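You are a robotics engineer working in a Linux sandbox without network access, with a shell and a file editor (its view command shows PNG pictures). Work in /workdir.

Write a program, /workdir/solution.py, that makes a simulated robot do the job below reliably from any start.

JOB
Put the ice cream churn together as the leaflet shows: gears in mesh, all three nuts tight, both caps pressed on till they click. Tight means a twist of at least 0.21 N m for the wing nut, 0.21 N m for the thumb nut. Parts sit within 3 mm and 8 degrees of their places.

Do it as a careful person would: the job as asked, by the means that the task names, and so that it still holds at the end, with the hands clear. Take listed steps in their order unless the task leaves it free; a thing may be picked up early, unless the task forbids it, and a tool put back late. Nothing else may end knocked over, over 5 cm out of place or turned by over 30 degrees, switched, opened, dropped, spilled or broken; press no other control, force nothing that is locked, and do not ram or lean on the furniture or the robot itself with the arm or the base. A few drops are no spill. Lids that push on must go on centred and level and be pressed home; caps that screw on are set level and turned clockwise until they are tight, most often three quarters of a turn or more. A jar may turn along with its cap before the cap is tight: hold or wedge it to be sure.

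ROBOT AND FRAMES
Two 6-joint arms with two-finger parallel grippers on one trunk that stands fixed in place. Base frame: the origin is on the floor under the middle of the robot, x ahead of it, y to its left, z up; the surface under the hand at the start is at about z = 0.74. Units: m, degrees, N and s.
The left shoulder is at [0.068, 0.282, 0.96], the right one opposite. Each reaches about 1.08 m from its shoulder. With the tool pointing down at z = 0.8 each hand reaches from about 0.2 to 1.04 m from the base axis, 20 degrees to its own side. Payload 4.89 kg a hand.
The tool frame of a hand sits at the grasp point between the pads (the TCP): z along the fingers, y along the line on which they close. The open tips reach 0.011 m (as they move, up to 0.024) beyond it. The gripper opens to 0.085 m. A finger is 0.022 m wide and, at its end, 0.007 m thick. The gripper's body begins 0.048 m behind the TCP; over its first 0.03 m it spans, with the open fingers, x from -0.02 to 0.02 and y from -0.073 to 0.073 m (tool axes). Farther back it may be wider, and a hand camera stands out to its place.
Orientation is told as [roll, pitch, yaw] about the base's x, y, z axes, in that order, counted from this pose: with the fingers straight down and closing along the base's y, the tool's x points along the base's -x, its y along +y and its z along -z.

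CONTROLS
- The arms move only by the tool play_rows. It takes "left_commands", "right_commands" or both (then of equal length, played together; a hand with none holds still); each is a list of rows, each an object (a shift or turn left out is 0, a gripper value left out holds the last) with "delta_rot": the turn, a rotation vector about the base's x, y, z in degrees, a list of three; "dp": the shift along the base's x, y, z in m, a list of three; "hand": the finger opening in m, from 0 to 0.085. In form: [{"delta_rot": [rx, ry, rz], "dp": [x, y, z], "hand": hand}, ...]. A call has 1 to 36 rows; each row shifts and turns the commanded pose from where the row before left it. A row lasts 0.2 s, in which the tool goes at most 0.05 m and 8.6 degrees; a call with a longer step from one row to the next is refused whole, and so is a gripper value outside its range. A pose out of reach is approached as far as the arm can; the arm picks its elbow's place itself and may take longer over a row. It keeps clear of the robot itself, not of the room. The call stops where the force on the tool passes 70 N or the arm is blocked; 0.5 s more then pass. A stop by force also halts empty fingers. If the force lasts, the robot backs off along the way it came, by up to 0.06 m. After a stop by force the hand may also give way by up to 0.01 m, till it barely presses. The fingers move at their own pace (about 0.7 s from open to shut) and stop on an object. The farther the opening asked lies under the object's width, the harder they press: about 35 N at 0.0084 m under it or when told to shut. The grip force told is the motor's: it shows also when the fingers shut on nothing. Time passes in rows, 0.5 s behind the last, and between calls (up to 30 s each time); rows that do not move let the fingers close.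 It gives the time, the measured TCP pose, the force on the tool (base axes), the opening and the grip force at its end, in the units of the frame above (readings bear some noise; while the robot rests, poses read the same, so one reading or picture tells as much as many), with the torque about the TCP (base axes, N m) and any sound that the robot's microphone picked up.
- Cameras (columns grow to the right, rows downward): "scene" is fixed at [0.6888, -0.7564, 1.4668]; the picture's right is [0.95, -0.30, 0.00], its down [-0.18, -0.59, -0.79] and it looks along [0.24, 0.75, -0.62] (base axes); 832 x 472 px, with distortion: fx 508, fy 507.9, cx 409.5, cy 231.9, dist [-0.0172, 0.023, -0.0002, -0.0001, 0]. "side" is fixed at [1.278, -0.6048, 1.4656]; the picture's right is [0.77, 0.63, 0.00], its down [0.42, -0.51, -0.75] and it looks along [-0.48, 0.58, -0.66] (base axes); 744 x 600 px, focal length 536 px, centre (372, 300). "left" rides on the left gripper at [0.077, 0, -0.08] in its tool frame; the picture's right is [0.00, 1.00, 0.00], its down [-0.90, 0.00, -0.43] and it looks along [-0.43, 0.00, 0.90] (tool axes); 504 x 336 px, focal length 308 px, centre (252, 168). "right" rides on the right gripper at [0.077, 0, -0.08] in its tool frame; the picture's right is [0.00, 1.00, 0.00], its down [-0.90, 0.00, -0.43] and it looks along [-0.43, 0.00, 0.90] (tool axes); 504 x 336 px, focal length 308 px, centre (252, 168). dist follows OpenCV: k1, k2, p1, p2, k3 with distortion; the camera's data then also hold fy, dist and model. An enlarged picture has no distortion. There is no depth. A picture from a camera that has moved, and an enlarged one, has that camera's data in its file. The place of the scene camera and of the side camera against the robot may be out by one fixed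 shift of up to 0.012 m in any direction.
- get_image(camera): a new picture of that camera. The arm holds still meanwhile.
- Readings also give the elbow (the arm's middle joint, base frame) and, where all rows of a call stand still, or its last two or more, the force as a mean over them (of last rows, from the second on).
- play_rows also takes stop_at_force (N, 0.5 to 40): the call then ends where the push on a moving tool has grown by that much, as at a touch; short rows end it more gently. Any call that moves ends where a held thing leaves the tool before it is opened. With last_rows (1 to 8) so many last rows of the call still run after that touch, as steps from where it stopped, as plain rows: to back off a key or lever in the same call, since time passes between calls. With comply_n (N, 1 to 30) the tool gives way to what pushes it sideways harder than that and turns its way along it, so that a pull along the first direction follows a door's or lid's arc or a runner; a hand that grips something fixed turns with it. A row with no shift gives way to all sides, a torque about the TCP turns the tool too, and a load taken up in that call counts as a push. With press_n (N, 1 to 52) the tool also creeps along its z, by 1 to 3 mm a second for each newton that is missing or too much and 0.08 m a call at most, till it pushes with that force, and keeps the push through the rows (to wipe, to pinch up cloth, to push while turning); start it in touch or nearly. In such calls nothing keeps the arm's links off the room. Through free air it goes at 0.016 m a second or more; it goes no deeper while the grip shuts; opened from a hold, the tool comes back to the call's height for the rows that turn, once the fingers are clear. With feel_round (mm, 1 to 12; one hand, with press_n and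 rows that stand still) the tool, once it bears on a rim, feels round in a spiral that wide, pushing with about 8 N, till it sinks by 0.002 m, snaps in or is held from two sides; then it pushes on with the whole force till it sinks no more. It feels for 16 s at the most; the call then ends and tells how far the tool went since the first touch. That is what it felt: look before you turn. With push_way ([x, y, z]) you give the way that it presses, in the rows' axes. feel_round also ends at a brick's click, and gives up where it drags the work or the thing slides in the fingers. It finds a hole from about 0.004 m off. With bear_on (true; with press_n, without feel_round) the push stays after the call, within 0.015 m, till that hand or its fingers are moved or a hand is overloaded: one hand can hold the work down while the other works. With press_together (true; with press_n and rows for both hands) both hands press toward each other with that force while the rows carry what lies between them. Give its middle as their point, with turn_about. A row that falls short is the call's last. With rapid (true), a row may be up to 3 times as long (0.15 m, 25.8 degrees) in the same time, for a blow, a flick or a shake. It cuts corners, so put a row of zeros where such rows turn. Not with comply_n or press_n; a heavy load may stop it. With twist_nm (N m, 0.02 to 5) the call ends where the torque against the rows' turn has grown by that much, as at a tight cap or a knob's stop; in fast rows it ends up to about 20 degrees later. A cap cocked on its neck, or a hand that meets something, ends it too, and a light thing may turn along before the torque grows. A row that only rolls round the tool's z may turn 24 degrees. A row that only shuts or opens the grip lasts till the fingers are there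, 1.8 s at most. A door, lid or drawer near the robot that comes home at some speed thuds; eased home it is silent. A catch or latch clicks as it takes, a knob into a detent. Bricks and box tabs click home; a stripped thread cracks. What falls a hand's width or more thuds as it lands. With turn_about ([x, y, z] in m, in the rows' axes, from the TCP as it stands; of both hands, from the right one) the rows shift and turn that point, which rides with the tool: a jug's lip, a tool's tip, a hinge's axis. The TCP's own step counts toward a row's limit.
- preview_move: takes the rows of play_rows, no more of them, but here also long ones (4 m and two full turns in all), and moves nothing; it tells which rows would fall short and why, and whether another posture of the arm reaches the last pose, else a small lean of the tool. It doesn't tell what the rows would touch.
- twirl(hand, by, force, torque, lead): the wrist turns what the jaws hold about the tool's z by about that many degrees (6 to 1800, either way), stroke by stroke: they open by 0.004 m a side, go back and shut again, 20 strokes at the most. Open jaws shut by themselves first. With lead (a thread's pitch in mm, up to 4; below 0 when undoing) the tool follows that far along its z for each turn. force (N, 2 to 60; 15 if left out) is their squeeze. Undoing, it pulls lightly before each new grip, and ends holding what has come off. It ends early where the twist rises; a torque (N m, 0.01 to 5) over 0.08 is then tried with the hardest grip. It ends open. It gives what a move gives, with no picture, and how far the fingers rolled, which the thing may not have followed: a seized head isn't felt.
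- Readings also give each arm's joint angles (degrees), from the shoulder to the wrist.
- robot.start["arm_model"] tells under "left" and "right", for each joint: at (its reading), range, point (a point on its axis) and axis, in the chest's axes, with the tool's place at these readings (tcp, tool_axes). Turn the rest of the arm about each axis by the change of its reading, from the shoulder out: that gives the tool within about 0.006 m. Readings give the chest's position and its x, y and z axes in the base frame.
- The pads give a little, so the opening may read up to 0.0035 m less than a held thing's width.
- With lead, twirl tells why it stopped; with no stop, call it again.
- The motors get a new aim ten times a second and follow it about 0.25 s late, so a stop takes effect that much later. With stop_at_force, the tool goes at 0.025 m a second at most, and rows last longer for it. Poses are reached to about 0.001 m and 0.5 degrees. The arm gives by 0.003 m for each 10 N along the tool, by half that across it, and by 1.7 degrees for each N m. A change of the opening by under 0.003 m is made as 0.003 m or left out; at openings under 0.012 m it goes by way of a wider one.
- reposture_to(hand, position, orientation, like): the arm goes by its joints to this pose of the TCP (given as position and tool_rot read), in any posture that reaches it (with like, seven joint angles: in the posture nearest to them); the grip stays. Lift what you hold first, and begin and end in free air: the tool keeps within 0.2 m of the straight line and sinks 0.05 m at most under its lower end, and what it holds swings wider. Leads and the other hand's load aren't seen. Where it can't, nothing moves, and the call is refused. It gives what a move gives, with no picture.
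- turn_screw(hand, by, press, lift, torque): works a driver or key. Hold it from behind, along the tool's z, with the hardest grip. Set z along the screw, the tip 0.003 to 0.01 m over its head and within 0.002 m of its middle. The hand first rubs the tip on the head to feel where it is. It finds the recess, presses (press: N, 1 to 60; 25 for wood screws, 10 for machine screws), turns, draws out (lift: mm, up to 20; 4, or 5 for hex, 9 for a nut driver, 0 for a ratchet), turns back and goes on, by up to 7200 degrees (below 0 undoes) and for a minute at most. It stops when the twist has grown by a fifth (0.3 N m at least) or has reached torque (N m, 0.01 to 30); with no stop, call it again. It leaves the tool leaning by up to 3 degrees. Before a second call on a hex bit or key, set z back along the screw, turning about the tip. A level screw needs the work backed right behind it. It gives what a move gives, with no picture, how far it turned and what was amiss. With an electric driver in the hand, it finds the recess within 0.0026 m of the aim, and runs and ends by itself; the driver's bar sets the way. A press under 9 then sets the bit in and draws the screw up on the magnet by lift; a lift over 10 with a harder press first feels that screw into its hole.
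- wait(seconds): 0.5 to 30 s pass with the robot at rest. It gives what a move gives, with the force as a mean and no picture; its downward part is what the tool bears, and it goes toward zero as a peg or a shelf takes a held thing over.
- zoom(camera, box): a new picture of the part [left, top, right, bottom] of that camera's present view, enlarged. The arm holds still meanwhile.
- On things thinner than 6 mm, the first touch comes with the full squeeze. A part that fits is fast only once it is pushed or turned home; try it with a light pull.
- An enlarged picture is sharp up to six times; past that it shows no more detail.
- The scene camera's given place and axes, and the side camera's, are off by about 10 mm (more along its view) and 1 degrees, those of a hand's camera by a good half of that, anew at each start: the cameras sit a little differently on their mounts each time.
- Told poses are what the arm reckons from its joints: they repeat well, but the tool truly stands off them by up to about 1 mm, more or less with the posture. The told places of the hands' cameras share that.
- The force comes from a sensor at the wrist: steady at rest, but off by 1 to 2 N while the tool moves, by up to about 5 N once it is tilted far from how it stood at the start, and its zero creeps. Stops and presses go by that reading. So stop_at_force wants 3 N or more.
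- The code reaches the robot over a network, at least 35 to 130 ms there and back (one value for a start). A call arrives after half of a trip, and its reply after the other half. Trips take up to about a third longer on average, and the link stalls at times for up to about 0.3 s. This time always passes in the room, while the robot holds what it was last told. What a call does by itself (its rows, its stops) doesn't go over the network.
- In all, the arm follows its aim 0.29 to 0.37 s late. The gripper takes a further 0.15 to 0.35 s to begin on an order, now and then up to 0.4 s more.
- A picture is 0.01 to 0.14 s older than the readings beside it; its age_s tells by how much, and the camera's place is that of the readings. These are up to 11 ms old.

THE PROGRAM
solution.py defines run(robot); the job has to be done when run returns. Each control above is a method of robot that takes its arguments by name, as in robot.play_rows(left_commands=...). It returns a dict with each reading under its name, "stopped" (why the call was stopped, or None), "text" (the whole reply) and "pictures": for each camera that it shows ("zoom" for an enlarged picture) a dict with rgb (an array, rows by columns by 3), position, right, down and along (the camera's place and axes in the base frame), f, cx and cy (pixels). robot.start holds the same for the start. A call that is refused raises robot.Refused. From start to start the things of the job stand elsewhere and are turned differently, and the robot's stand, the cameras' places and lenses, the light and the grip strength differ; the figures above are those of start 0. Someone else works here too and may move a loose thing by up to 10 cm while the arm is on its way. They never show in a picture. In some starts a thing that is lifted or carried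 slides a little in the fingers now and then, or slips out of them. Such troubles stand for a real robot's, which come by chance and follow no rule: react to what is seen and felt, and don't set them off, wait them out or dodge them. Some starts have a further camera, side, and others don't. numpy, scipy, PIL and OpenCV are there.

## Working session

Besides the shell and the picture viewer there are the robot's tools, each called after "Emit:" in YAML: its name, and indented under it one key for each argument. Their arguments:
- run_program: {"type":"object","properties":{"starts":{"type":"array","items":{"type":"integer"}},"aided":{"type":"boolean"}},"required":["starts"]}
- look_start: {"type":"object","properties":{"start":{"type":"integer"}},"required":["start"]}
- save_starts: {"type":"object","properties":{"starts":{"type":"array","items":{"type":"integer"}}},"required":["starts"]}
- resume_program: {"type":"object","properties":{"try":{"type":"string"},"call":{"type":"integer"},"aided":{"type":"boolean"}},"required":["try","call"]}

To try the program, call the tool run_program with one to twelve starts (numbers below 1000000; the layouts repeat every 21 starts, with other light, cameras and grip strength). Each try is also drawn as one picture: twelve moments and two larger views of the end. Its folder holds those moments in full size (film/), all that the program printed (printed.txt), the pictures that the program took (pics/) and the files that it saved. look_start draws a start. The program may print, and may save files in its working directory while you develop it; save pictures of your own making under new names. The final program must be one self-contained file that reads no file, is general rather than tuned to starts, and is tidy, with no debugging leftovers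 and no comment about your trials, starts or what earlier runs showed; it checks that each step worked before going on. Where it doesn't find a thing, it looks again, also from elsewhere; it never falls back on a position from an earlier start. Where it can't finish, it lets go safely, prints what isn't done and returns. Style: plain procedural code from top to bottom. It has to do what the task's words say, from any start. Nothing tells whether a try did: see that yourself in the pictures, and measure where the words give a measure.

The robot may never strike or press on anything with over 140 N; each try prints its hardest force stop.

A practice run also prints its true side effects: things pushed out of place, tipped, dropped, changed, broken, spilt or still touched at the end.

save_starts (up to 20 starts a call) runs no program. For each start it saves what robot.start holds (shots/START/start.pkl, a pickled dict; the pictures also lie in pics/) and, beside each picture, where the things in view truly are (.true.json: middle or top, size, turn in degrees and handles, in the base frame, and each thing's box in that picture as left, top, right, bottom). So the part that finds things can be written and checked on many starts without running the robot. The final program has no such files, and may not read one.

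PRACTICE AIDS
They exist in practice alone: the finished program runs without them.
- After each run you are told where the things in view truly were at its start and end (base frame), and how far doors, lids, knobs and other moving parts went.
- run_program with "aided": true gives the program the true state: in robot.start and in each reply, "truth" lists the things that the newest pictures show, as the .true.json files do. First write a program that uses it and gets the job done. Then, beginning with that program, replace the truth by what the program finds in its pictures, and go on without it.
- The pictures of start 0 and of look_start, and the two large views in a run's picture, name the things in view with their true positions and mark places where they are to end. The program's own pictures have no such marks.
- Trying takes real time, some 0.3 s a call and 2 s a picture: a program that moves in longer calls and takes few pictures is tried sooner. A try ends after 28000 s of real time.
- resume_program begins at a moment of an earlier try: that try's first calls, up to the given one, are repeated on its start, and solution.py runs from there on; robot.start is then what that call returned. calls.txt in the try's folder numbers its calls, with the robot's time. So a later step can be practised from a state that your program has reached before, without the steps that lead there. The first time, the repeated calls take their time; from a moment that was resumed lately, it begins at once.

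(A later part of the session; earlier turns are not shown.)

```bash
cd /workdir && cat src/80_steps.py
```

```text
# ---------------------------------------------------------------- making room, and drawing the tub within reach

SITE = (0.72, 0.01)


def site_pose():
    return upright(*SITE, pose_of("tub")[2, 3], -90)


def free_place(hand, name):
    """The nearest place on the bare bench with room all round and off the tub's way."""
    here, places, best = pose_of(name), scenery(name), (np.inf, None)
    for x in np.arange(0.66, 0.92, 0.025):
        for y in SIDE[hand] * np.arange(0.15, 0.56, 0.025):
            for yaw in (0, 90) if SIZES[kind_of(name)] > 0.08 else (yaw_of(here),):
                pose = upright(x, y, now["table"][hand], yaw)
                floor = body_of(name, pose) * (1, 1, 0) + pose[2, 3] * UP
                if (floor[:, 0].min() > BENCH[0][0] + 0.015 and np.abs(floor[:, 1]).max() < BENCH[1][1]
                        and segment_distance(floor, pose_of("tub")[:3, 3], site_pose()[:3, 3]).min() > 0.19):
                    bare, seen = colour_hits(now["views"], "pale", floor).sum(0)
                    cost = gap(pose[:3, 3], here[:3, 3]) + 20 * (0.05 - part_room(name, pose, places)) - bare / (seen + 1)
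                    best = min(best, (cost, pose), key=lambda entry: entry[0])
    if best[1] is None:
        raise Trouble("there is no free place for the " + name)
    return best[1]


def ways_up(hand, name):
    """Goals for a fallen part: as nearly upright as the hand can turn it, else lying with its top toward the arm."""
    pose, spot, lean = pose_of(name), free_place(hand, name)[:3, 3], lean_of(pose_of(name))
    alike = [pose, pose @ END_FOR_END] if kind_of(name) == "slat" else equivalents(name, pose, 45) if lean > 170 else [pose]
    aims = [aim for aim in ((0,) if name in IN_STAND else (0, 20, 72)) if 44 < lean - aim < 113]
    for aim in aims + [lean]:
        plans = []
        for lie in alike:
            now["parts"][name] = lie
            tipped = turned(lie, (aim - lean_of(lie)) * hinge_of(lie)) if aim != lean else lie
            inward = bearing(now["shoulder"][hand] - spot) - bearing(tipped[:3, 2])
            goals = [laid(name, turned(tipped, (0, 0, inward + yaw)), spot) for yaw in span(30 if aim == lean else 180, 30)]
            if aim == 0 and name in IN_STAND:
                goals = equivalents(name, pose_of("stand") @ frame(IN_STAND[name]))
            plans.append((plan_grasp(hand, name, goals, 0.02, scenery(name))[0], lie, goals))
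        cost, now["parts"][name], goals = min(plans, key=lambda entry: entry[0])
        if cost < np.inf:
            return goals
    raise lost(name, "there is no room to take the " + name)


def set_aside(name):
    """Take a part to a free place, or back to the stand."""
    hand, was_fallen = nearer_hand(name) if name != "frame" else "right", fallen(name)
    if name in IN_STAND:
        confirm(look_round(hand, "stand", (-100, 0, 100)), "stand", 0.006)
    if was_fallen:
        goals = ways_up(hand, name)
    else:
        goals = equivalents(name, pose_of("stand") @ frame(IN_STAND[name]) if name in IN_STAND else free_place(hand, name))
    goal = take(hand, name, goals, 0.02)
    if name in IN_STAND and not toppled(goal):
        lower(hand, goal, 0.018)
        now["stowed"].add(name)
    else:
        put_down(hand, goal)
    let_go(hand)
    if was_fallen and name not in now["stowed"]:
        spot = np.append(middle_of(name)[:2], now["table"][hand])
        if inspect(name, laid(name, pose_of(name), spot)) < 0.45:
            raise lost(name, "the " + name + " did not stay where it was set down")


def in_the_way(name):
    """Whether a part lies on the tub's way to the site, or could hardly be taken once the churn stands there."""
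    start, site = pose_of("tub"), site_pose()
    way = [nudged(start, share * np.append((site - start)[:3, 3], turn_between(start, site))) for share in np.linspace(0, 1, 12)]
    if min(part_room(name, pose_of(name), {"tub": pose}) for pose in way[1:]) < 0.012:
        return True
    places = dict(scenery(name), tub=site, frame=site @ frame((0, 0, 0.15)))
    return (name != "frame" and gap(pose_of(name)[:3, 3], SITE) < 0.22
            and plan_grasp(nearer_hand(name), name, [pose_of(name)], 0.02, places)[0] > 3)


def draw_tub():
    """Slide the tub by its wall to the site, where both hands can work straight above it."""
    hand = min(free_hands(), key=lambda hand: plan_grasp(hand, "tub", [site_pose()], 0.02, scenery(*with_load("tub")))[0])
    seize(hand, "tub", [site_pose()], 0.02)
    hold = inverse(now["tool"][hand]) @ pose_of("tub")
    stopped = go(hand, site_pose() @ inverse(hold), step=0.01, angle=2, stop_at_force=15)
    put_in_place("tub", now["tool"][hand] @ hold)
    set_jaws(hand, opening_for("tub"))
    move(hand, raised(hand, now["aim"][hand], now["aim"][hand][2, 3] + 0.05))
    if stopped:
        raise Trouble("the tub met something on its way")
    confirm(look_round(hand, "tub", (-70, 70)), "tub", 0.012)


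def make_room():
    """Bring the tub to the site, if it is not there, after clearing its way."""
    if gap(pose_of("tub")[:3, 3], SITE) > 0.04 and "large gear" not in now["fitted"]:
        for name in SEATS:
            if name in LOOSE and name in now["parts"] and name not in now["lost"] and not on_churn(name) and in_the_way(name):
                set_aside(name)
        draw_tub()


# ---------------------------------------------------------------- fitting the parts

# part: what it sits on, its place there, how far above that it rests until it is screwed or pressed home, how far it is
# lowered into place, and the features (x, y, z, radius) of what it sits on to aim by (all mm); in the leaflet's order
STUDS = ((110, 0, 167, 13), (-110, 0, 167, 13))
SEATS = {
    "can": ("tub", (0, 0, 12.5), 0, 130, ()),
    "dasher": ("can", (0, 0, 4), 0, 125, ()),
    "slat 1": ("dasher", (32, 0, 12.5), 0, 68, ()),
    "slat 2": ("dasher", (-32, 0, 12.5), 0, 68, ()),
    "lid": ("dasher", (0, 0, 108), 0, 64, ((0, 0, 160, 20),)),
    "frame": ("tub", (0, 0, 150), 0, 39, STUDS),
    "wing nut 1": ("tub", (-110, 0, 160), 6.5, 6, STUDS[1:]),
    "wing nut 2": ("tub", (110, 0, 160), 6.5, 6, STUDS[:1]),
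    "large gear": ("dasher", (0, 0, 143.5), 0, 29, ((0, 0, 158, 20),)),
    "small gear": ("frame", (50, 0, 10), 0, 32, ((50, 0, 30, 20),)),
    "shaft cap": ("dasher", (0, 0, 161.8), 1.5, 9, ((0, 0, 166, 13),)),
    "crank": ("small gear", (0, 0, 36.3), 0, 21, ((0, 0, 46, 22),)),
    "thumb nut": ("small gear", (0, 0, 46.3), 5.5, 6, ((0, 0, 52, 13),)),
    "grip": ("crank", (66, 0, 9), 0, 48, ((66, 0, 45, 18),)),
    "grip cap": ("crank", (66, 0, 46), 1.5, 9, ((66, 0, 52, 13),)),
}
CRANK_YAW = -78.0
THREAD_PITCH = 0.001
STROKE_END = 145
TIGHT = 0.21
CAP_HEIGHT = 0.0139
PRESS = 50


def seat_of(name):
    """Where a part is to end, by the known pose of what it sits on."""
    base, place = SEATS[name][:2]
    yaw, churn = yaw_of(pose_of(base)), yaw_of(pose_of("tub"))
    if name == "dasher":
        yaw = churn
    elif name == "small gear":
        yaw = churn + 11.25 - 1.5 * wrap(yaw_of(pose_of("large gear")) - churn, 15)
    elif name == "crank":
        yaw = churn + CRANK_YAW + wrap(yaw - churn - CRANK_YAW, 90)
    return upright(*apply(pose_of(base), np.array(place) * MM), yaw)


def bring(hand, name):
    """Look at a part's seat, fetch the part and set it there."""
    base, _, rests, depth, features = SEATS[name]
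    shows_yaw = len(features) != 1 or base not in ("tub", "dasher")
    confirm(look_round(hand, base, (-100, 0, 100), features), base, 0.004,
            rises=span(0.0015, 0.0015), height=0.001, turn=10.0 * shows_yaw)
    seat = seat_of(name)
    resting = shifted(seat, rests * MM * UP)
    goals = [turned(resting, (0, 0, yaw)) for yaw in ALL_ROUND] if "nut" in name else equivalents(name, resting)
    now["seat"] = seat[:3, 3]
    lower(hand, take(hand, name, goals, depth * MM), depth * MM)


def at_seat(name):
    return on_churn(name) and gap(pose_of(name)[:3, 3], seat_of(name)[:3, 3]) < 0.012


def in_place(hand, name, slack=0.0):
    """Look at a part on the churn. Returns whether it sits level on its seat, at most by slack too high."""
    now["parts"][name] = upright(*now["seat"], yaw_of(pose_of(name)))
    views = look_round(hand, name, (-100, 0, 100))
    pose, support = settle(views, name, 0.004, np.arange(5) * 0.003, 0.002, 2.0, 20.0)
    if support < SEEN:
        raise lost(name, "the " + name + " can't be seen in its place")
    now["parts"][name] = upright(*pose[:3, 3], yaw_of(pose))
    return gap(pose[:3, 3], now["seat"]) < 0.004 and pose[2, 3] < now["seat"][2] + 0.002 + slack and lean_of(pose) < 4


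def square_dasher(hand):
    """Look whether the dasher lies along the tub's studs, and turn it there by its shaft if it does not."""
    confirm(look_round(hand, "dasher", (-70, 70)), "dasher", 0.004, turn=15.0)
    swing = wrap(yaw_of(pose_of("tub")) - yaw_of(pose_of("dasher")), 180)
    if abs(swing) > 3:
        hold_in_place(hand, "dasher")
        move(hand, turned(now["aim"][hand], (0, 0, swing), pose_of("dasher")[:3, 3]), angle=2)
        let_go(hand)


def work_in(hand):
    """Slide the lid round on the can's rim in widening circles until it sinks in, and press it home."""
    if hand not in now["held"]:
        hold_in_place(hand, "lid")
    centre = now["aim"][hand]

    def circle(radius):
        level = shifted(centre, (now["aim"][hand] - centre)[2, 3] * UP)
        return [shifted(level, radius * MM * heading(angle)) for angle in range(0, 440, 40)]

    for radius in (0.8, 1.2, 1.6, 2.0, 2.4, 2.8, 2.2, 1.4):
        if pose_of("lid")[2, 3] > now["seat"][2] + 0.0015:
            play(hand, circle(radius), press_n=4)
    play(hand, circle(0.0), press_n=15)


def regrip(hand, name):
    """Grip a nut on its stud anew, with the wrist turned as far back as it goes."""
    tools = [pose_of(name) @ grasp for grasp in grasps(name, 0)]
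    tool = min(tools, key=lambda tool: (stretch(hand, tool)[1] + 155) % 360)
    if np.linalg.norm((tool - now["aim"][hand])[:3, 3]) > 0.02:
        travel(hand, shifted(tool, 0.02 * UP), 0.042)
    level = min(tools, key=lambda tool: np.linalg.norm(turn_between(now["aim"][hand], tool)))
    if play(hand, between(hand, now["aim"][hand], level) + between(hand, level, tool, angle=21)):
        raise Trouble("the hand met something at the " + name)
    trim(hand, tool, 0.0005, 2)
    idle = now["torque"][hand][2]
    shut_on(hand, name)
    now["held"][hand] = (name, inverse(tool) @ pose_of(name))
    return idle


def stroke(hand, name, pace):
    """Turn the held nut clockwise as far as the wrist goes, following its thread. Returns whether the twist rose."""
    nut, cloud, tools = now["aim"][hand] @ now["held"][hand][1], cloud_of(scenery(name)), []
    loose, sweep, angle = max(0.0, nut[2, 3] - now["seat"][2]), STROKE_END - stretch(hand, now["aim"][hand])[1], 0
    while angle < sweep:
        angle += pace if loose - angle / 360 * THREAD_PITCH > 0.0012 else 7
        tool = tool_for(hand, nudged(nut, [0, 0, -min(loose, angle / 360 * THREAD_PITCH), 0, 0, -min(angle, sweep)]))
        if not reachable(hand, tool) or hand_room(hand, tool, width_of(name), cloud) < 0:
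            break
        tools.append(tool)
    return bool(tools and play(hand, tools, twist_nm=0.16))


def tighten(hand, idle):
    """Turn the held nut on in small steps, till the twist is well over tight or grows no more. Returns whether it is tight."""
    twists, most = [], 0.0
    while len(twists) < 26 and reachable(hand, turned(now["aim"][hand], (0, 0, -1.5))):
        play(hand, [turned(now["aim"][hand], (0, 0, -1.5))] * 2)
        twists.append(now["torque"][hand][2] - idle)
        most = max(most, np.sum(twists[-4:]) / 4)
        if most > (1.55 if len(twists) < 18 else 1.35) * TIGHT or len(twists) >= 8 and most < 0.35 * TIGHT:
            break
    print('  twists',np.round(twists,2),'idle',round(idle,3))
    return most > (1.2 if len(twists) == 26 else 1.35) * TIGHT


def screw_down(hand, name):
    """Turn a nut clockwise, with one new grip after another, until it is tight."""
    idle = [now["torque"][hand][2]]
    for _ in range(22):
        pace = 8 if hand in now["held"] else 20
        if hand not in now["held"]:
            idle.append(regrip(hand, name))
        if stroke(hand, name, pace) and tighten(hand, np.mean(idle)):
            return let_go(hand)
        nut = now["aim"][hand] @ now["held"][hand][1]
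        loosen(hand, 0.042)
        now["parts"][name] = upright(*now["seat"][:2], nut[2, 3], yaw_of(nut))
    raise Trouble("the " + name + " does not get tight")


def press_home(hand, name):
    """Press a cap with the shut finger tips, and once more if it does not click."""
    for _ in range(2):
        touch(hand, name, now["seat"] + CAP_HEIGHT * UP, 0.008)
        play(hand, [now["aim"][hand]] * 10, press_n=PRESS)
        clicked = "heard" in now["reply"]["text"]
        move(hand, shifted(now["tool"][hand], 0.03 * UP), step=0.005)
        if clicked:
            break


def steady_crank():
    """Pinch the crank's pin from the side with the left hand, so that the crank stays level and does not turn."""
    tool = pose_of("crank") @ tool_pose((0.066, 0, 0.028), 148, 65) @ frame((0, 0, -0.012))
    before = shifted(tool, -0.05 * tool[:3, 2])
    move("left", raised("left", shifted(before, (-0.05, 0.15, 0)), 1.05), before, opening=0.03)
    now["parts"]["gripper"] = tool
    if go("left", tool, stop_at_force=6) or abs(set_jaws("left", 0.0) - 0.008) > 0.003:
        release_crank()
        raise Trouble("the hand missed the crank's pin")


def release_crank():
    del now["parts"]["gripper"]
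    set_jaws("left", 0.03)
    before = shifted(now["aim"]["left"], -0.06 * now["aim"]["left"][:3, 2])
    move("left", before, raised("left", shifted(before, (-0.05, 0.15, 0)), 1.05))
    park("left")


def fit(name):
    """Bring a part to its seat, make it fast there and check it."""
    make_room()
    if name in now["lost"] or name not in now["parts"]:
        raise Trouble("the " + name + " can't be found")
    for _ in range(4):
        if fallen(name):
            set_aside(name)
    if fallen(name):
        raise lost(name, "the " + name + " does not stand up")
    hand = "right" if name in ("crank", "thumb nut") else nearer_hand(name)
    if name == "lid" and not at_seat(name):
        square_dasher(hand)
    if at_seat(name) and not in_place(hand, name, SEATS[name][2] * MM) and name != "lid":
        if name == "crank" and "gripper" in now["parts"]:
            release_crank()
        set_aside(name)
    if not at_seat(name):
        bring(hand, name)
        if name == "crank":
            swing = wrap(yaw_of(pose_of("tub")) + CRANK_YAW - yaw_of(pose_of(name)))
            move(hand, turned(now["aim"][hand], (0, 0, swing), now["seat"]), angle=2)
            steady_crank()
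    if name == "lid":
        work_in(hand)
    if "nut" in name:
        screw_down(hand, name)
    if hand in now["held"]:
        let_go(hand)
    if "cap" in name:
        press_home(hand, name)
    if not in_place(hand, name):
        raise Trouble("the " + name + " does not sit in its place")
    now["fitted"].append(name)
    if name == "thumb nut":
        release_crank()


def get_bearings():
    """Find the parts, and calibrate both hands' cameras."""
    survey()
    now["parts"].clear()
    for name in ("tub", "frame"):
        pose = locate(name)[1]
        if pose is None:
            raise Trouble("the " + name + " can't be found")
        put_in_place(name, pose)
    for hand in SIDE:
        calibrate(hand)
    take_stock()


# ---------------------------------------------------------------- the whole job

def put_back(hand):
    """Set the held part down where it was taken from; a nut on its stud, and the lid on the can, stay there."""
    name = now["held"][hand][0]
    set_jaws(hand, 0.0)
    check_grip(hand)
    origin = now["parts"][name]
    places = [origin[:3, 3]] + [now["seat"]] * ("nut" in name or name == "lid")
    if np.linalg.norm(pose_of(name)[:3, 3] - places, axis=1).min() > 0.008:
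        travel(hand, tool_for(hand, shifted(origin, 0.025 * UP)))
        try:
            regard(hand)
            peck(hand, origin, 0.025, 0)
        except Trouble:
            check_grip(hand)
            go(hand, tool_for(hand, shifted(origin, -0.02 * UP)), stop_at_force=4)
    let_go(hand)


def empty_hands():
    for hand in list(now["held"]):
        try:
            put_back(hand)
        except Trouble as trouble:
            print("Trouble:", trouble)


def refit(name):
    """After trouble with a part: empty the hands, look at the bench anew, and fit the part."""
    empty_hands()
    survey()
    take_stock()
    fit(name)


def withdraw():
    empty_hands()
    if "gripper" in now["parts"]:
        release_crank()
    for hand in SIDE:
        park(hand)


def attempt(step, remedy, *names):
    """Do a step, and its remedy a few times over where it fails. Returns whether it got done."""
    for action in [step] + [remedy] * 7:
        try:
            action(*names)
            return True
        except (Trouble, now["robot"].Refused) as trouble:
            print("Trouble:", trouble)
    return False


def run(robot):
    wake(robot)
    if attempt(get_bearings, get_bearings):
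        for name in SEATS:
            if not attempt(fit, refit, name):
                break
    attempt(withdraw, withdraw)
    left = [name for name in SEATS if name not in now["fitted"]]
    print("Not done: " + ", ".join(left) if left else "The churn is put together.")
```

```bash
cd /workdir && cat src/40_motion.py && cat mk.sh dbg.py ed.py && ls runs
```

```text
# ---------------------------------------------------------------- the arms

SIDE = {"left": 1.0, "right": -1.0}
OTHER = {"left": "right", "right": "left"}
DOWN = frame(turn=(0, 180, 0))
MOUNT = frame((0.077, 0, -0.08)) @ frame(turn=(0, -25.4, 0)) @ frame(turn=(0, 0, 90))
ARM_OFFSET, WRIST_LINK, HAND_LENGTH, ARM_LENGTH = 0.134, 0.100, 0.242, 0.817
WRIST_RANGE = 165.0
TABLE_HEIGHT = 0.74

now = {}


class Trouble(Exception):
    """A step did not work."""


def tool_pose(position, yaw=0.0, tilt=0.0):
    """The tool pointing down at that yaw; tilt > 0 swings the fingers away from the camera's side."""
    return frame(position, (0, 0, yaw)) @ frame(turn=(0, -tilt, 0)) @ DOWN


def arm_heading(hand, pose):
    wrist = pose[:3, 3] - HAND_LENGTH * pose[:3, 2] - now["shoulder"][hand]
    return bearing(wrist) + SIDE[hand] * np.degrees(np.arcsin(min(1.0, ARM_OFFSET / np.hypot(*wrist[:2]))))


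def lean_and_yaw(hand, pose):
    """The tool's lean from straight down (a rotation vector) and its yaw on the branch that the wrist has."""
    axis = np.cross(-UP, pose[:3, 2])
    lean = axis / (np.linalg.norm(axis) + 1e-12) * np.degrees(np.arccos(np.clip(-pose[2, 2], -1, 1)))
    facing = arm_heading(hand, pose)
    return lean, facing + wrap(yaw_of(frame(turn=-lean) @ pose @ DOWN) - facing)


def wrist_link(hand, pose):
    """The level normal of the arm's plane, and the direction of the link between the first two wrist joints."""
    normal = heading(arm_heading(hand, pose) + 90)
    link = np.cross(pose[:3, 2], normal)
    return normal, link / np.linalg.norm(link)


def wrist_joints(hand, pose):
    """The two wrist joints behind the tool and the end of the forearm."""
    normal, link = wrist_link(hand, pose)
    second = pose[:3, 3] - HAND_LENGTH * pose[:3, 2]
    first = second - WRIST_LINK * link
    return np.array([second, first, first - ((first - now["shoulder"][hand]) @ normal) * normal])


def stretch(hand, pose):
    """The distance from shoulder to wrist, and the angle of the last joint, with the tool at the pose."""
    link = wrist_link(hand, pose)[1]
    roll = np.degrees(np.arctan2(link @ pose[:3, 1], -link @ pose[:3, 0]))
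    return np.linalg.norm(wrist_joints(hand, pose)[2] - now["shoulder"][hand]), roll


def reachable(hand, pose, spare=0.008):
    length, roll = stretch(hand, pose)
    return length < ARM_LENGTH - spare and abs(roll) < WRIST_RANGE


def note(reply):
    """Take over the readings of a reply."""
    for hand in SIDE:
        if hand + "_position" in reply:
            pose = frame(reply[hand + "_position"])
            pose[:3, :3] = Rotation.from_euler("xyz", reply[hand + "_tool_rot"], degrees=True).as_matrix()
            now["tool"][hand] = pose @ DOWN
            now["force"][hand] = np.array(reply[hand + "_contact_force"])
            now["torque"][hand] = np.array(reply[hand + "_ft_torque"])
            now["opening"][hand] = reply[hand + "_opening"]
    now["reply"] = reply
    return reply


def between(hand, start, end, step=0.04, angle=8.0):
    """Evenly spaced poses from start (left out) to end."""
    (lean0, yaw0), (lean1, yaw1) = lean_and_yaw(hand, start), lean_and_yaw(hand, end)
    shift = end[:3, 3] - start[:3, 3]
    count = int(np.ceil(max(np.linalg.norm(shift) / step, (np.linalg.norm(lean1 - lean0) + abs(yaw1 - yaw0)) / angle) - 1e-4))
    return [frame(start[:3, 3] + share * shift, lean0 + share * (lean1 - lean0))
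            @ frame(turn=(0, 0, yaw0 + share * (yaw1 - yaw0))) @ DOWN for share in np.linspace(0, 1, count + 1)[1:]]


def play(hand, poses, opening=None, **options):
    """Send the tool through the poses, one row each. Returns why it stopped, or None."""
    path = [now["aim"][hand], *(poses or [now["aim"][hand]])]
    rows = [{"dp": (end[:3, 3] - start[:3, 3]).tolist(), "delta_rot": turn_between(start, end).tolist()}
            for start, end in zip(path, path[1:])]
    if opening is not None:
        rows[0]["hand"] = float(np.clip(opening, 0, 0.085))
    for first in range(0, len(rows), 36):
        stopped = note(now["robot"].play_rows(**{hand + "_commands": rows[first:first + 36]}, **options))["stopped"]
        if stopped:
            break
    aim, tool = path[-1], now["tool"][hand]
    if stopped:
        passed = [nudged(start, share * np.append(row["dp"], row["delta_rot"]))
                  for start, row in zip(path, rows) for share in np.linspace(0, 1, 81)]
        aim = min(passed, key=lambda pose: np.linalg.norm(pose[:3] - tool[:3], axis=0) @ (0.02, 0.02, 0.02, 1))
    if "press_n" in options:
        way = np.array(options.get("push_way", tool[:3, 2]))
        aim = shifted(aim, way * (way @ (tool - aim)[:3, 3]))
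    astray = np.linalg.norm((aim - tool)[:3, 3]) > 0.004 or np.linalg.norm(turn_between(aim, tool)) > 2.5
    now["aim"][hand] = tool if astray or "feel_round" in options else aim
    return stopped


def go(hand, *poses, opening=None, step=0.047, angle=8.0, **options):
    """Move in straight lines through the poses."""
    path = [now["aim"][hand]]
    for pose in poses:
        path += between(hand, path[-1], pose, step, angle)
    return play(hand, path[1:], opening, **options)


def move(hand, *poses, **options):
    """Go through the poses in free air."""
    stopped = go(hand, *poses, **options)
    if stopped:
        raise Trouble("the " + hand + " hand was stopped on its way: " + stopped)


def trim(hand, pose, within=0.0004, tries=3):
    """In free air, correct the aim until the measured tool is at the pose."""
    for _ in range(tries):
        miss, twist = pose[:3, 3] - now["tool"][hand][:3, 3], turn_between(now["tool"][hand], pose)
        if np.hypot(*miss[:2]) < within and abs(miss[2]) < 2 * within and np.linalg.norm(twist) < 0.35:
            break
        move(hand, nudged(now["aim"][hand], np.concatenate([miss, twist])))
    now["aim"][hand] = pose if np.linalg.norm(pose[:3, 3] - now["tool"][hand][:3, 3]) < 0.002 else now["tool"][hand]


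def set_jaws(hand, opening):
    play(hand, [], opening)
    return now["opening"][hand]


# ---------------------------------------------------------------- the hand cameras

def camera_at(hand, tool):
    return tool @ MOUNT @ now["correction"][hand]


def picture(hand, points=None, border=0.0):
    """A view from the hand's camera, enlarged around the points (plus a border, in m) if there are any."""
    camera = camera_at(hand, now["tool"][hand])
    if points is None:
        taken = now["robot"].get_image(camera=hand)["pictures"][hand]
    else:
        lens = now["lens"][hand]
        size, pixels = np.array(lens["size"], float), project(lens, points, camera)
        extra = border * lens["f"] / np.linalg.norm(np.mean(points, 0) - camera[:3, 3])
        low, high = np.clip(pixels.min(0) - extra, 0, size), np.clip(pixels.max(0) + extra, 0, size)
        half = size / 2 * np.clip(((high - low) / size).max(), 1 / 6, 1)
        middle = np.clip((low + high) / 2, half, size - half)
        box = [int(round(value)) for value in (*(middle - half), *(middle + half))]
        taken = now["robot"].zoom(camera=hand, box=box)["pictures"]["zoom"]
    return make_view(taken, now["tool"][hand], now["opening"][hand], now["correction"][hand])


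def wake(robot):
    now.clear()
    for key in ("tool", "force", "torque", "opening", "shoulder", "lens", "correction", "table", "parts", "held", "bias"):
        now[key] = {}
    note(robot.start)
    now.update(robot=robot, aim=dict(now["tool"]), fitted=["tub"], views=[], surveys=0, refuted=[], failed=[],
               seat=np.zeros(3), lost=set(), stowed={"dasher", "slat 1", "slat 2"})
    for hand in SIDE:
        now["shoulder"][hand] = np.array(robot.start["chest position"]) + robot.start["arm_model"][hand]["point"][0]
        now["lens"][hand] = lens_of(robot.start["pictures"][hand])
        now["correction"][hand], now["table"][hand] = np.eye(4), TABLE_HEIGHT
#!/bin/bash
# usage: mk.sh exp.py [state.pkl ...] -> dev solution
cd /workdir; cat src/*.py dbg.py "$1" > solution.py; shift
if [ -n "$1" ]; then python3 - "$@" <<'P'
import sys,base64,zlib,pickle
L=[]
for f in sys.argv[1:]:
    b=open(f,'rb').read(); L.append(base64.b64encode(zlib.compress(b))); print(f,'resume at call',pickle.loads(b)[0])
open('solution.py','a').write('\nSTATE=%r\n'%L)
P
fi
python3 -m py_compile solution.py


# ======== development helpers
import pickle, time, base64, zlib
np.set_printoptions(suppress=True,linewidth=200,precision=4)
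VIEWS=[]; TRACE=False; LAST=['left']; STATE=None; T0=time.time()
import builtins
LOG=[]
def print(*a):
    if not LOG: LOG.append(open('log.txt','w'))
    builtins.print(*a,file=LOG[0],flush=True)
    if str(a[0]).startswith(('Trouble','Not done','The churn')): builtins.print(*[str(x)[:110] for x in a])
class Counted:
    def __init__(s,r,n=0): s.r=r; s.n=n; s.start=r.start; s.Refused=r.Refused; s.truth=r.start.get('truth')
    def __getattr__(s,k):
        f=getattr(s.r,k)
        def call(**a):
            s.n+=1; r=f(**a)
            if r.get('truth'): s.truth=r['truth']
            if k not in('zoom','get_image'):
                h=a.get('hand') or ('left' if 'left_commands' in a else 'right' if 'right_commands' in a else LAST[0]); LAST[0]=h
                news=[l for l in extra(r) if l!=r['stopped'] and not l.startswith('stops so far')]
                if news: print(f'  #{s.n} NEWS',k,news)
                opts={x:y for x,y in a.items() if not x.endswith('commands')}
                if r.get('stopped') or TRACE or set(opts)-{'stop_at_force','twist_nm'}: print(f'  #{s.n}',k[:5],opts,line_of(r,h))
            return r
        return call
def line_of(r,h):
    return ' '.join(map(str,[h[0],r.get('t'),r[h+'_position'],r[h+'_tool_rot'],'F',r[h+'_contact_force'],'T',r[h+'_ft_torque'],'op',r[h+'_opening'],r[h+'_gripper_force'],(r['stopped'] or '').split('hand): ')[-1][:90 if 'changed by as much' not in (r['stopped'] or '') else 9]]))
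def keep(tag,hand,v,**k):
    d={a:b for a,b in v.items() if a not in ('image','maps','screens','fingers')}
    d.update(screens=[],tag=tag,hand=hand,tools=dict(now['tool']),openings=dict(now['opening']),parts=scenery(),held=dict(now['held']),call=now['robot'].n,**k)
    with open('views.pkl','ab') as f: pickle.dump(d,f)
    return v
def dump():
    import resource; print('peak MB',resource.getrusage(resource.RUSAGE_SELF).ru_maxrss//1024,'cpu s',round(time.process_time()))
def extra(r):
    return [l for l in r['text'].split('\n') if not l.startswith(('t:','left_','right_','chest','left joints','right joints'))]
def brief(h,tag=''): print(tag,line_of(now['reply'],h))
def show(P,ref=None):
    if ref is not None: P=inverse(ref)@P
    l=np.cross(UP,P[:3,2]); return f'{(P[:3,3]*1e3).round(1)} yaw {yaw_of(P):.1f} lean {np.degrees(l[:2]).round(1)}'
def checkpoint(tag):
    print('CHECK',tag,'call',now['robot'].n,'t',now['reply'].get('t'),f'real {time.time()-T0:.0f}')
    st={k:v for k,v in now.items() if k not in('robot','reply')}; st['views']=[]
    pickle.dump((now['robot'].n,st),open(f'state_{tag.replace(" ","_")}.pkl','wb'))
def tr(*names):
    r=now['robot'].get_image(camera='scene')
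    for t in r.get('truth',[]):
        if t['name'] in names: print('   truth',t['name'],t['centre'],t['foot_top_z'],t['tilt'],t['yaw'])
_wake=wake
def wake(robot):
    if STATE:
        L=[pickle.loads(zlib.decompress(base64.b64decode(s))) for s in STATE]
        n,st=min(L,key=lambda e:sum(np.linalg.norm(e[1]['tool'][h][:3,3]-robot.start[h+'_position']) for h in SIDE)); st.setdefault('stowed',set()); st.setdefault('lost',set()); st.setdefault('failed',[]); now.clear(); now.update(st); now['robot']=Counted(robot,n); now['reply']=robot.start
    else: _wake(Counted(robot))
def near_hand(v): return min(SIDE,key=lambda h:gap(now['tool'][h][:3,3],v['camera'][:3,3]))
_settle=settle
def settle(views,name,half,*a,**k):
    p,s=_settle(views,name,half,*a,**k); print(f'  #{now["robot"].n} settle{len(views)} {name} {s:.2f}',show(p),'moved',((p-pose_of(name))[:3,3]*1e3).round(1),round(wrap(yaw_of(p)-yaw_of(pose_of(name))),1))
    for v in views: keep('settle '+name,near_hand(v),v,name=name,pose=p)
    return p,s
_slide=slide
def slide(hand,view,*a):
    v,s=_slide(hand,view,*a); name=now['held'][hand][0]
    print(f'  #{now["robot"].n} slide {name} {s:.2f}',(v[:3]*1e3).round(2),v[3:].round(2),'op',now['opening'][hand]); keep('slide '+name,hand,view,name=name,pose=now['tool'][hand]@slid(hand,v))
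    if not a[0].any(): truth(name,'take')
    return v,s
TN={'churn tub':'tub','cream can':'can','scraper slat':'slat','can lid':'lid','gear frame':'frame','crank arm':'crank','crank grip':'grip'}
def truth(name,tag):
    T=[t for t in now['robot'].truth or [] if TN.get(t['name'],t['name'])==kind_of(name)]
    if not T or name not in now['parts']: return
    P=pose_of(name); t=min(T,key=lambda t:gap(t['centre'],P[:3,3])); b=body_of(name,np.eye(4)); mid=apply(P,(b.min(0)+b.max(0))/2)
    print(f'   TRUTH {tag} {name} off',((np.array(t['centre'])-mid)*1e3).round(1),'tilt',t.get('tilt'),'yaw',t.get('yaw'),'est',show(P))
_regard=regard
def regard(hand):
    name,hold=now['held'][hand]
    try: _regard(hand)
    finally:
        if hand in now['held']:
            if now['held'][hand][1] is not hold: print('  SLID',name,show(now['held'][hand][1],hold))
            truth(name,'regard')
_take=take
def take(hand,name,*a):
    g=_take(hand,name,*a); print(f'  #{now["robot"].n} took',name,hand,'tilt',round(180-lean_of(now['tool'][hand])),'roll',round(stretch(hand,now['tool'][hand])[1]),'op',now['opening'][hand],'N',now['reply'][hand+'_gripper_force']); return g
_peck=peck
def peck(hand,goal,*a):
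    n=now['robot'].n; r=_peck(hand,goal,*a); print('  pecked',now['held'][hand][0],show(pose_of(now['held'][hand][0]),goal),'calls',now['robot'].n-n); return r
_spot=locate
def locate(name,*a):
    s,p=_spot(name,*a); print('  spot',name,len(a),round(s,2),None if p is None else [*(p[:2,3]*1e3).round().astype(int).tolist(),round(yaw_of(p))]); return s,p
_best_lie=best_lie
def best_lie(views,name,guess):
    t=time.time(); s,p=_best_lie(views,name,guess); print(f'  #{now["robot"].n} lie {name} {s:.2f}',(middle_of(name,p)*1e3).round(),'lean',round(lean_of(p)),'from',(middle_of(name,guess)*1e3).round(),round(lean_of(guess)),f'{time.time()-t:.0f}s')
    for v in views: keep('lie '+name,near_hand(v),v,name=name,pose=p,guess=guess)
    return s,p
_guesses=guesses
def guesses(name):
    t=time.time(); G=_guesses(name); print('  guesses',name,[(*(middle_of(name,p)*1e3).round().astype(int).tolist(),round(lean_of(p))) for p in G[:5]],f'{time.time()-t:.0f}s'); return G
_fine=fine_mount
def fine_mount(h,views,*a):
    for v in views[8:] or views: keep('calib',h,v)
    _fine(h,views,*a); print('  mount',h,len(views),show(now['correction'][h]),round(now['table'][h]*1e3,2))
_calibrate=calibrate
def calibrate(h):
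    _calibrate(h); print('  calib',h,show(now['correction'][h]),'table',round(now['table'][h]*1e3,2),'seen',round(now['parts']['frame'][2,3]*1e3,2))
_survey=survey
def survey(*a):
    _survey(*a)
    for v in now['views']: keep('survey',v['hand'],v)
    for t in (now['robot'].get_image(camera='scene').get('truth') or []) if now['lost'] and now['robot'].truth else []:
        print('   truth',t['name'],t['centre'],t['tilt'],t['yaw'])
_get_bearings=get_bearings
def get_bearings():
    if not STATE: _get_bearings(); checkpoint('found')
_fit=fit
def fit(name):
    if name in now['fitted']: return
    _fit(name); print('  fitted',name,show(pose_of(name),pose_of('tub'))); truth(name,'fitted'); checkpoint(name)
    if name==STOP_AFTER: raise SystemExit
_run=run; STOP_AFTER=None
def run(robot):
    try: _run(robot)
    except SystemExit: pass
    finally: dump()
def sub(p,*pairs):
    s=open(p).read()
    for a,b in pairs:
        assert s.count(a)==1,(p,a,s.count(a)); s=s.replace(a,b)
    open(p,'w').write(s)
def func(p,name,new):
    import re
    s=open(p).read(); a=s.index('def '+name+'('); m=re.search(r'\n\n\n(?=\S)|\Z',s[a:]); b=a+m.start()
    s=s[:a]+new.strip('\n')+(s[b:] if s[b:] else '\n'); open(p,'w').write(s)
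002_start0
003_start0
004_start0
005_start0
007_start0
008_start0
009_start0
010_start10
010_start14
010_start15
010_start17
010_start3
010_start4
010_start5
010_start7
011_start0
012_start0
013_start0
014_start0
015_start0
016_start0
017_start0
018_start0
019_start0
020_start0
021_start0
022_start0
023_start0
024_start0
025_start0
026_start0
027_start0
028_start0
029_start1
029_start2
029_start3
030_start10
030_start11
030_start4
030_start5
030_start6
030_start7
030_start8
030_start9
031_start12
031_start13
031_start15
031_start16
032_start16
033_start16
034_start13
035_start15
036_start1
036_start12
036_start14
036_start17
036_start18
036_start19
036_start2
036_start3
036_start5
037_start1
037_start12
037_start14
037_start17
037_start18
037_start19
037_start3
038_start1
038_start10
038_start14
038_start18
038_start2
038_start4
038_start5
038_start6
038_start8
039_start8
040_start8
041_start8
042_start8
043_start20
043_start21
043_start22
043_start23
043_start24
043_start25
043_start26
043_start27
043_start28
```

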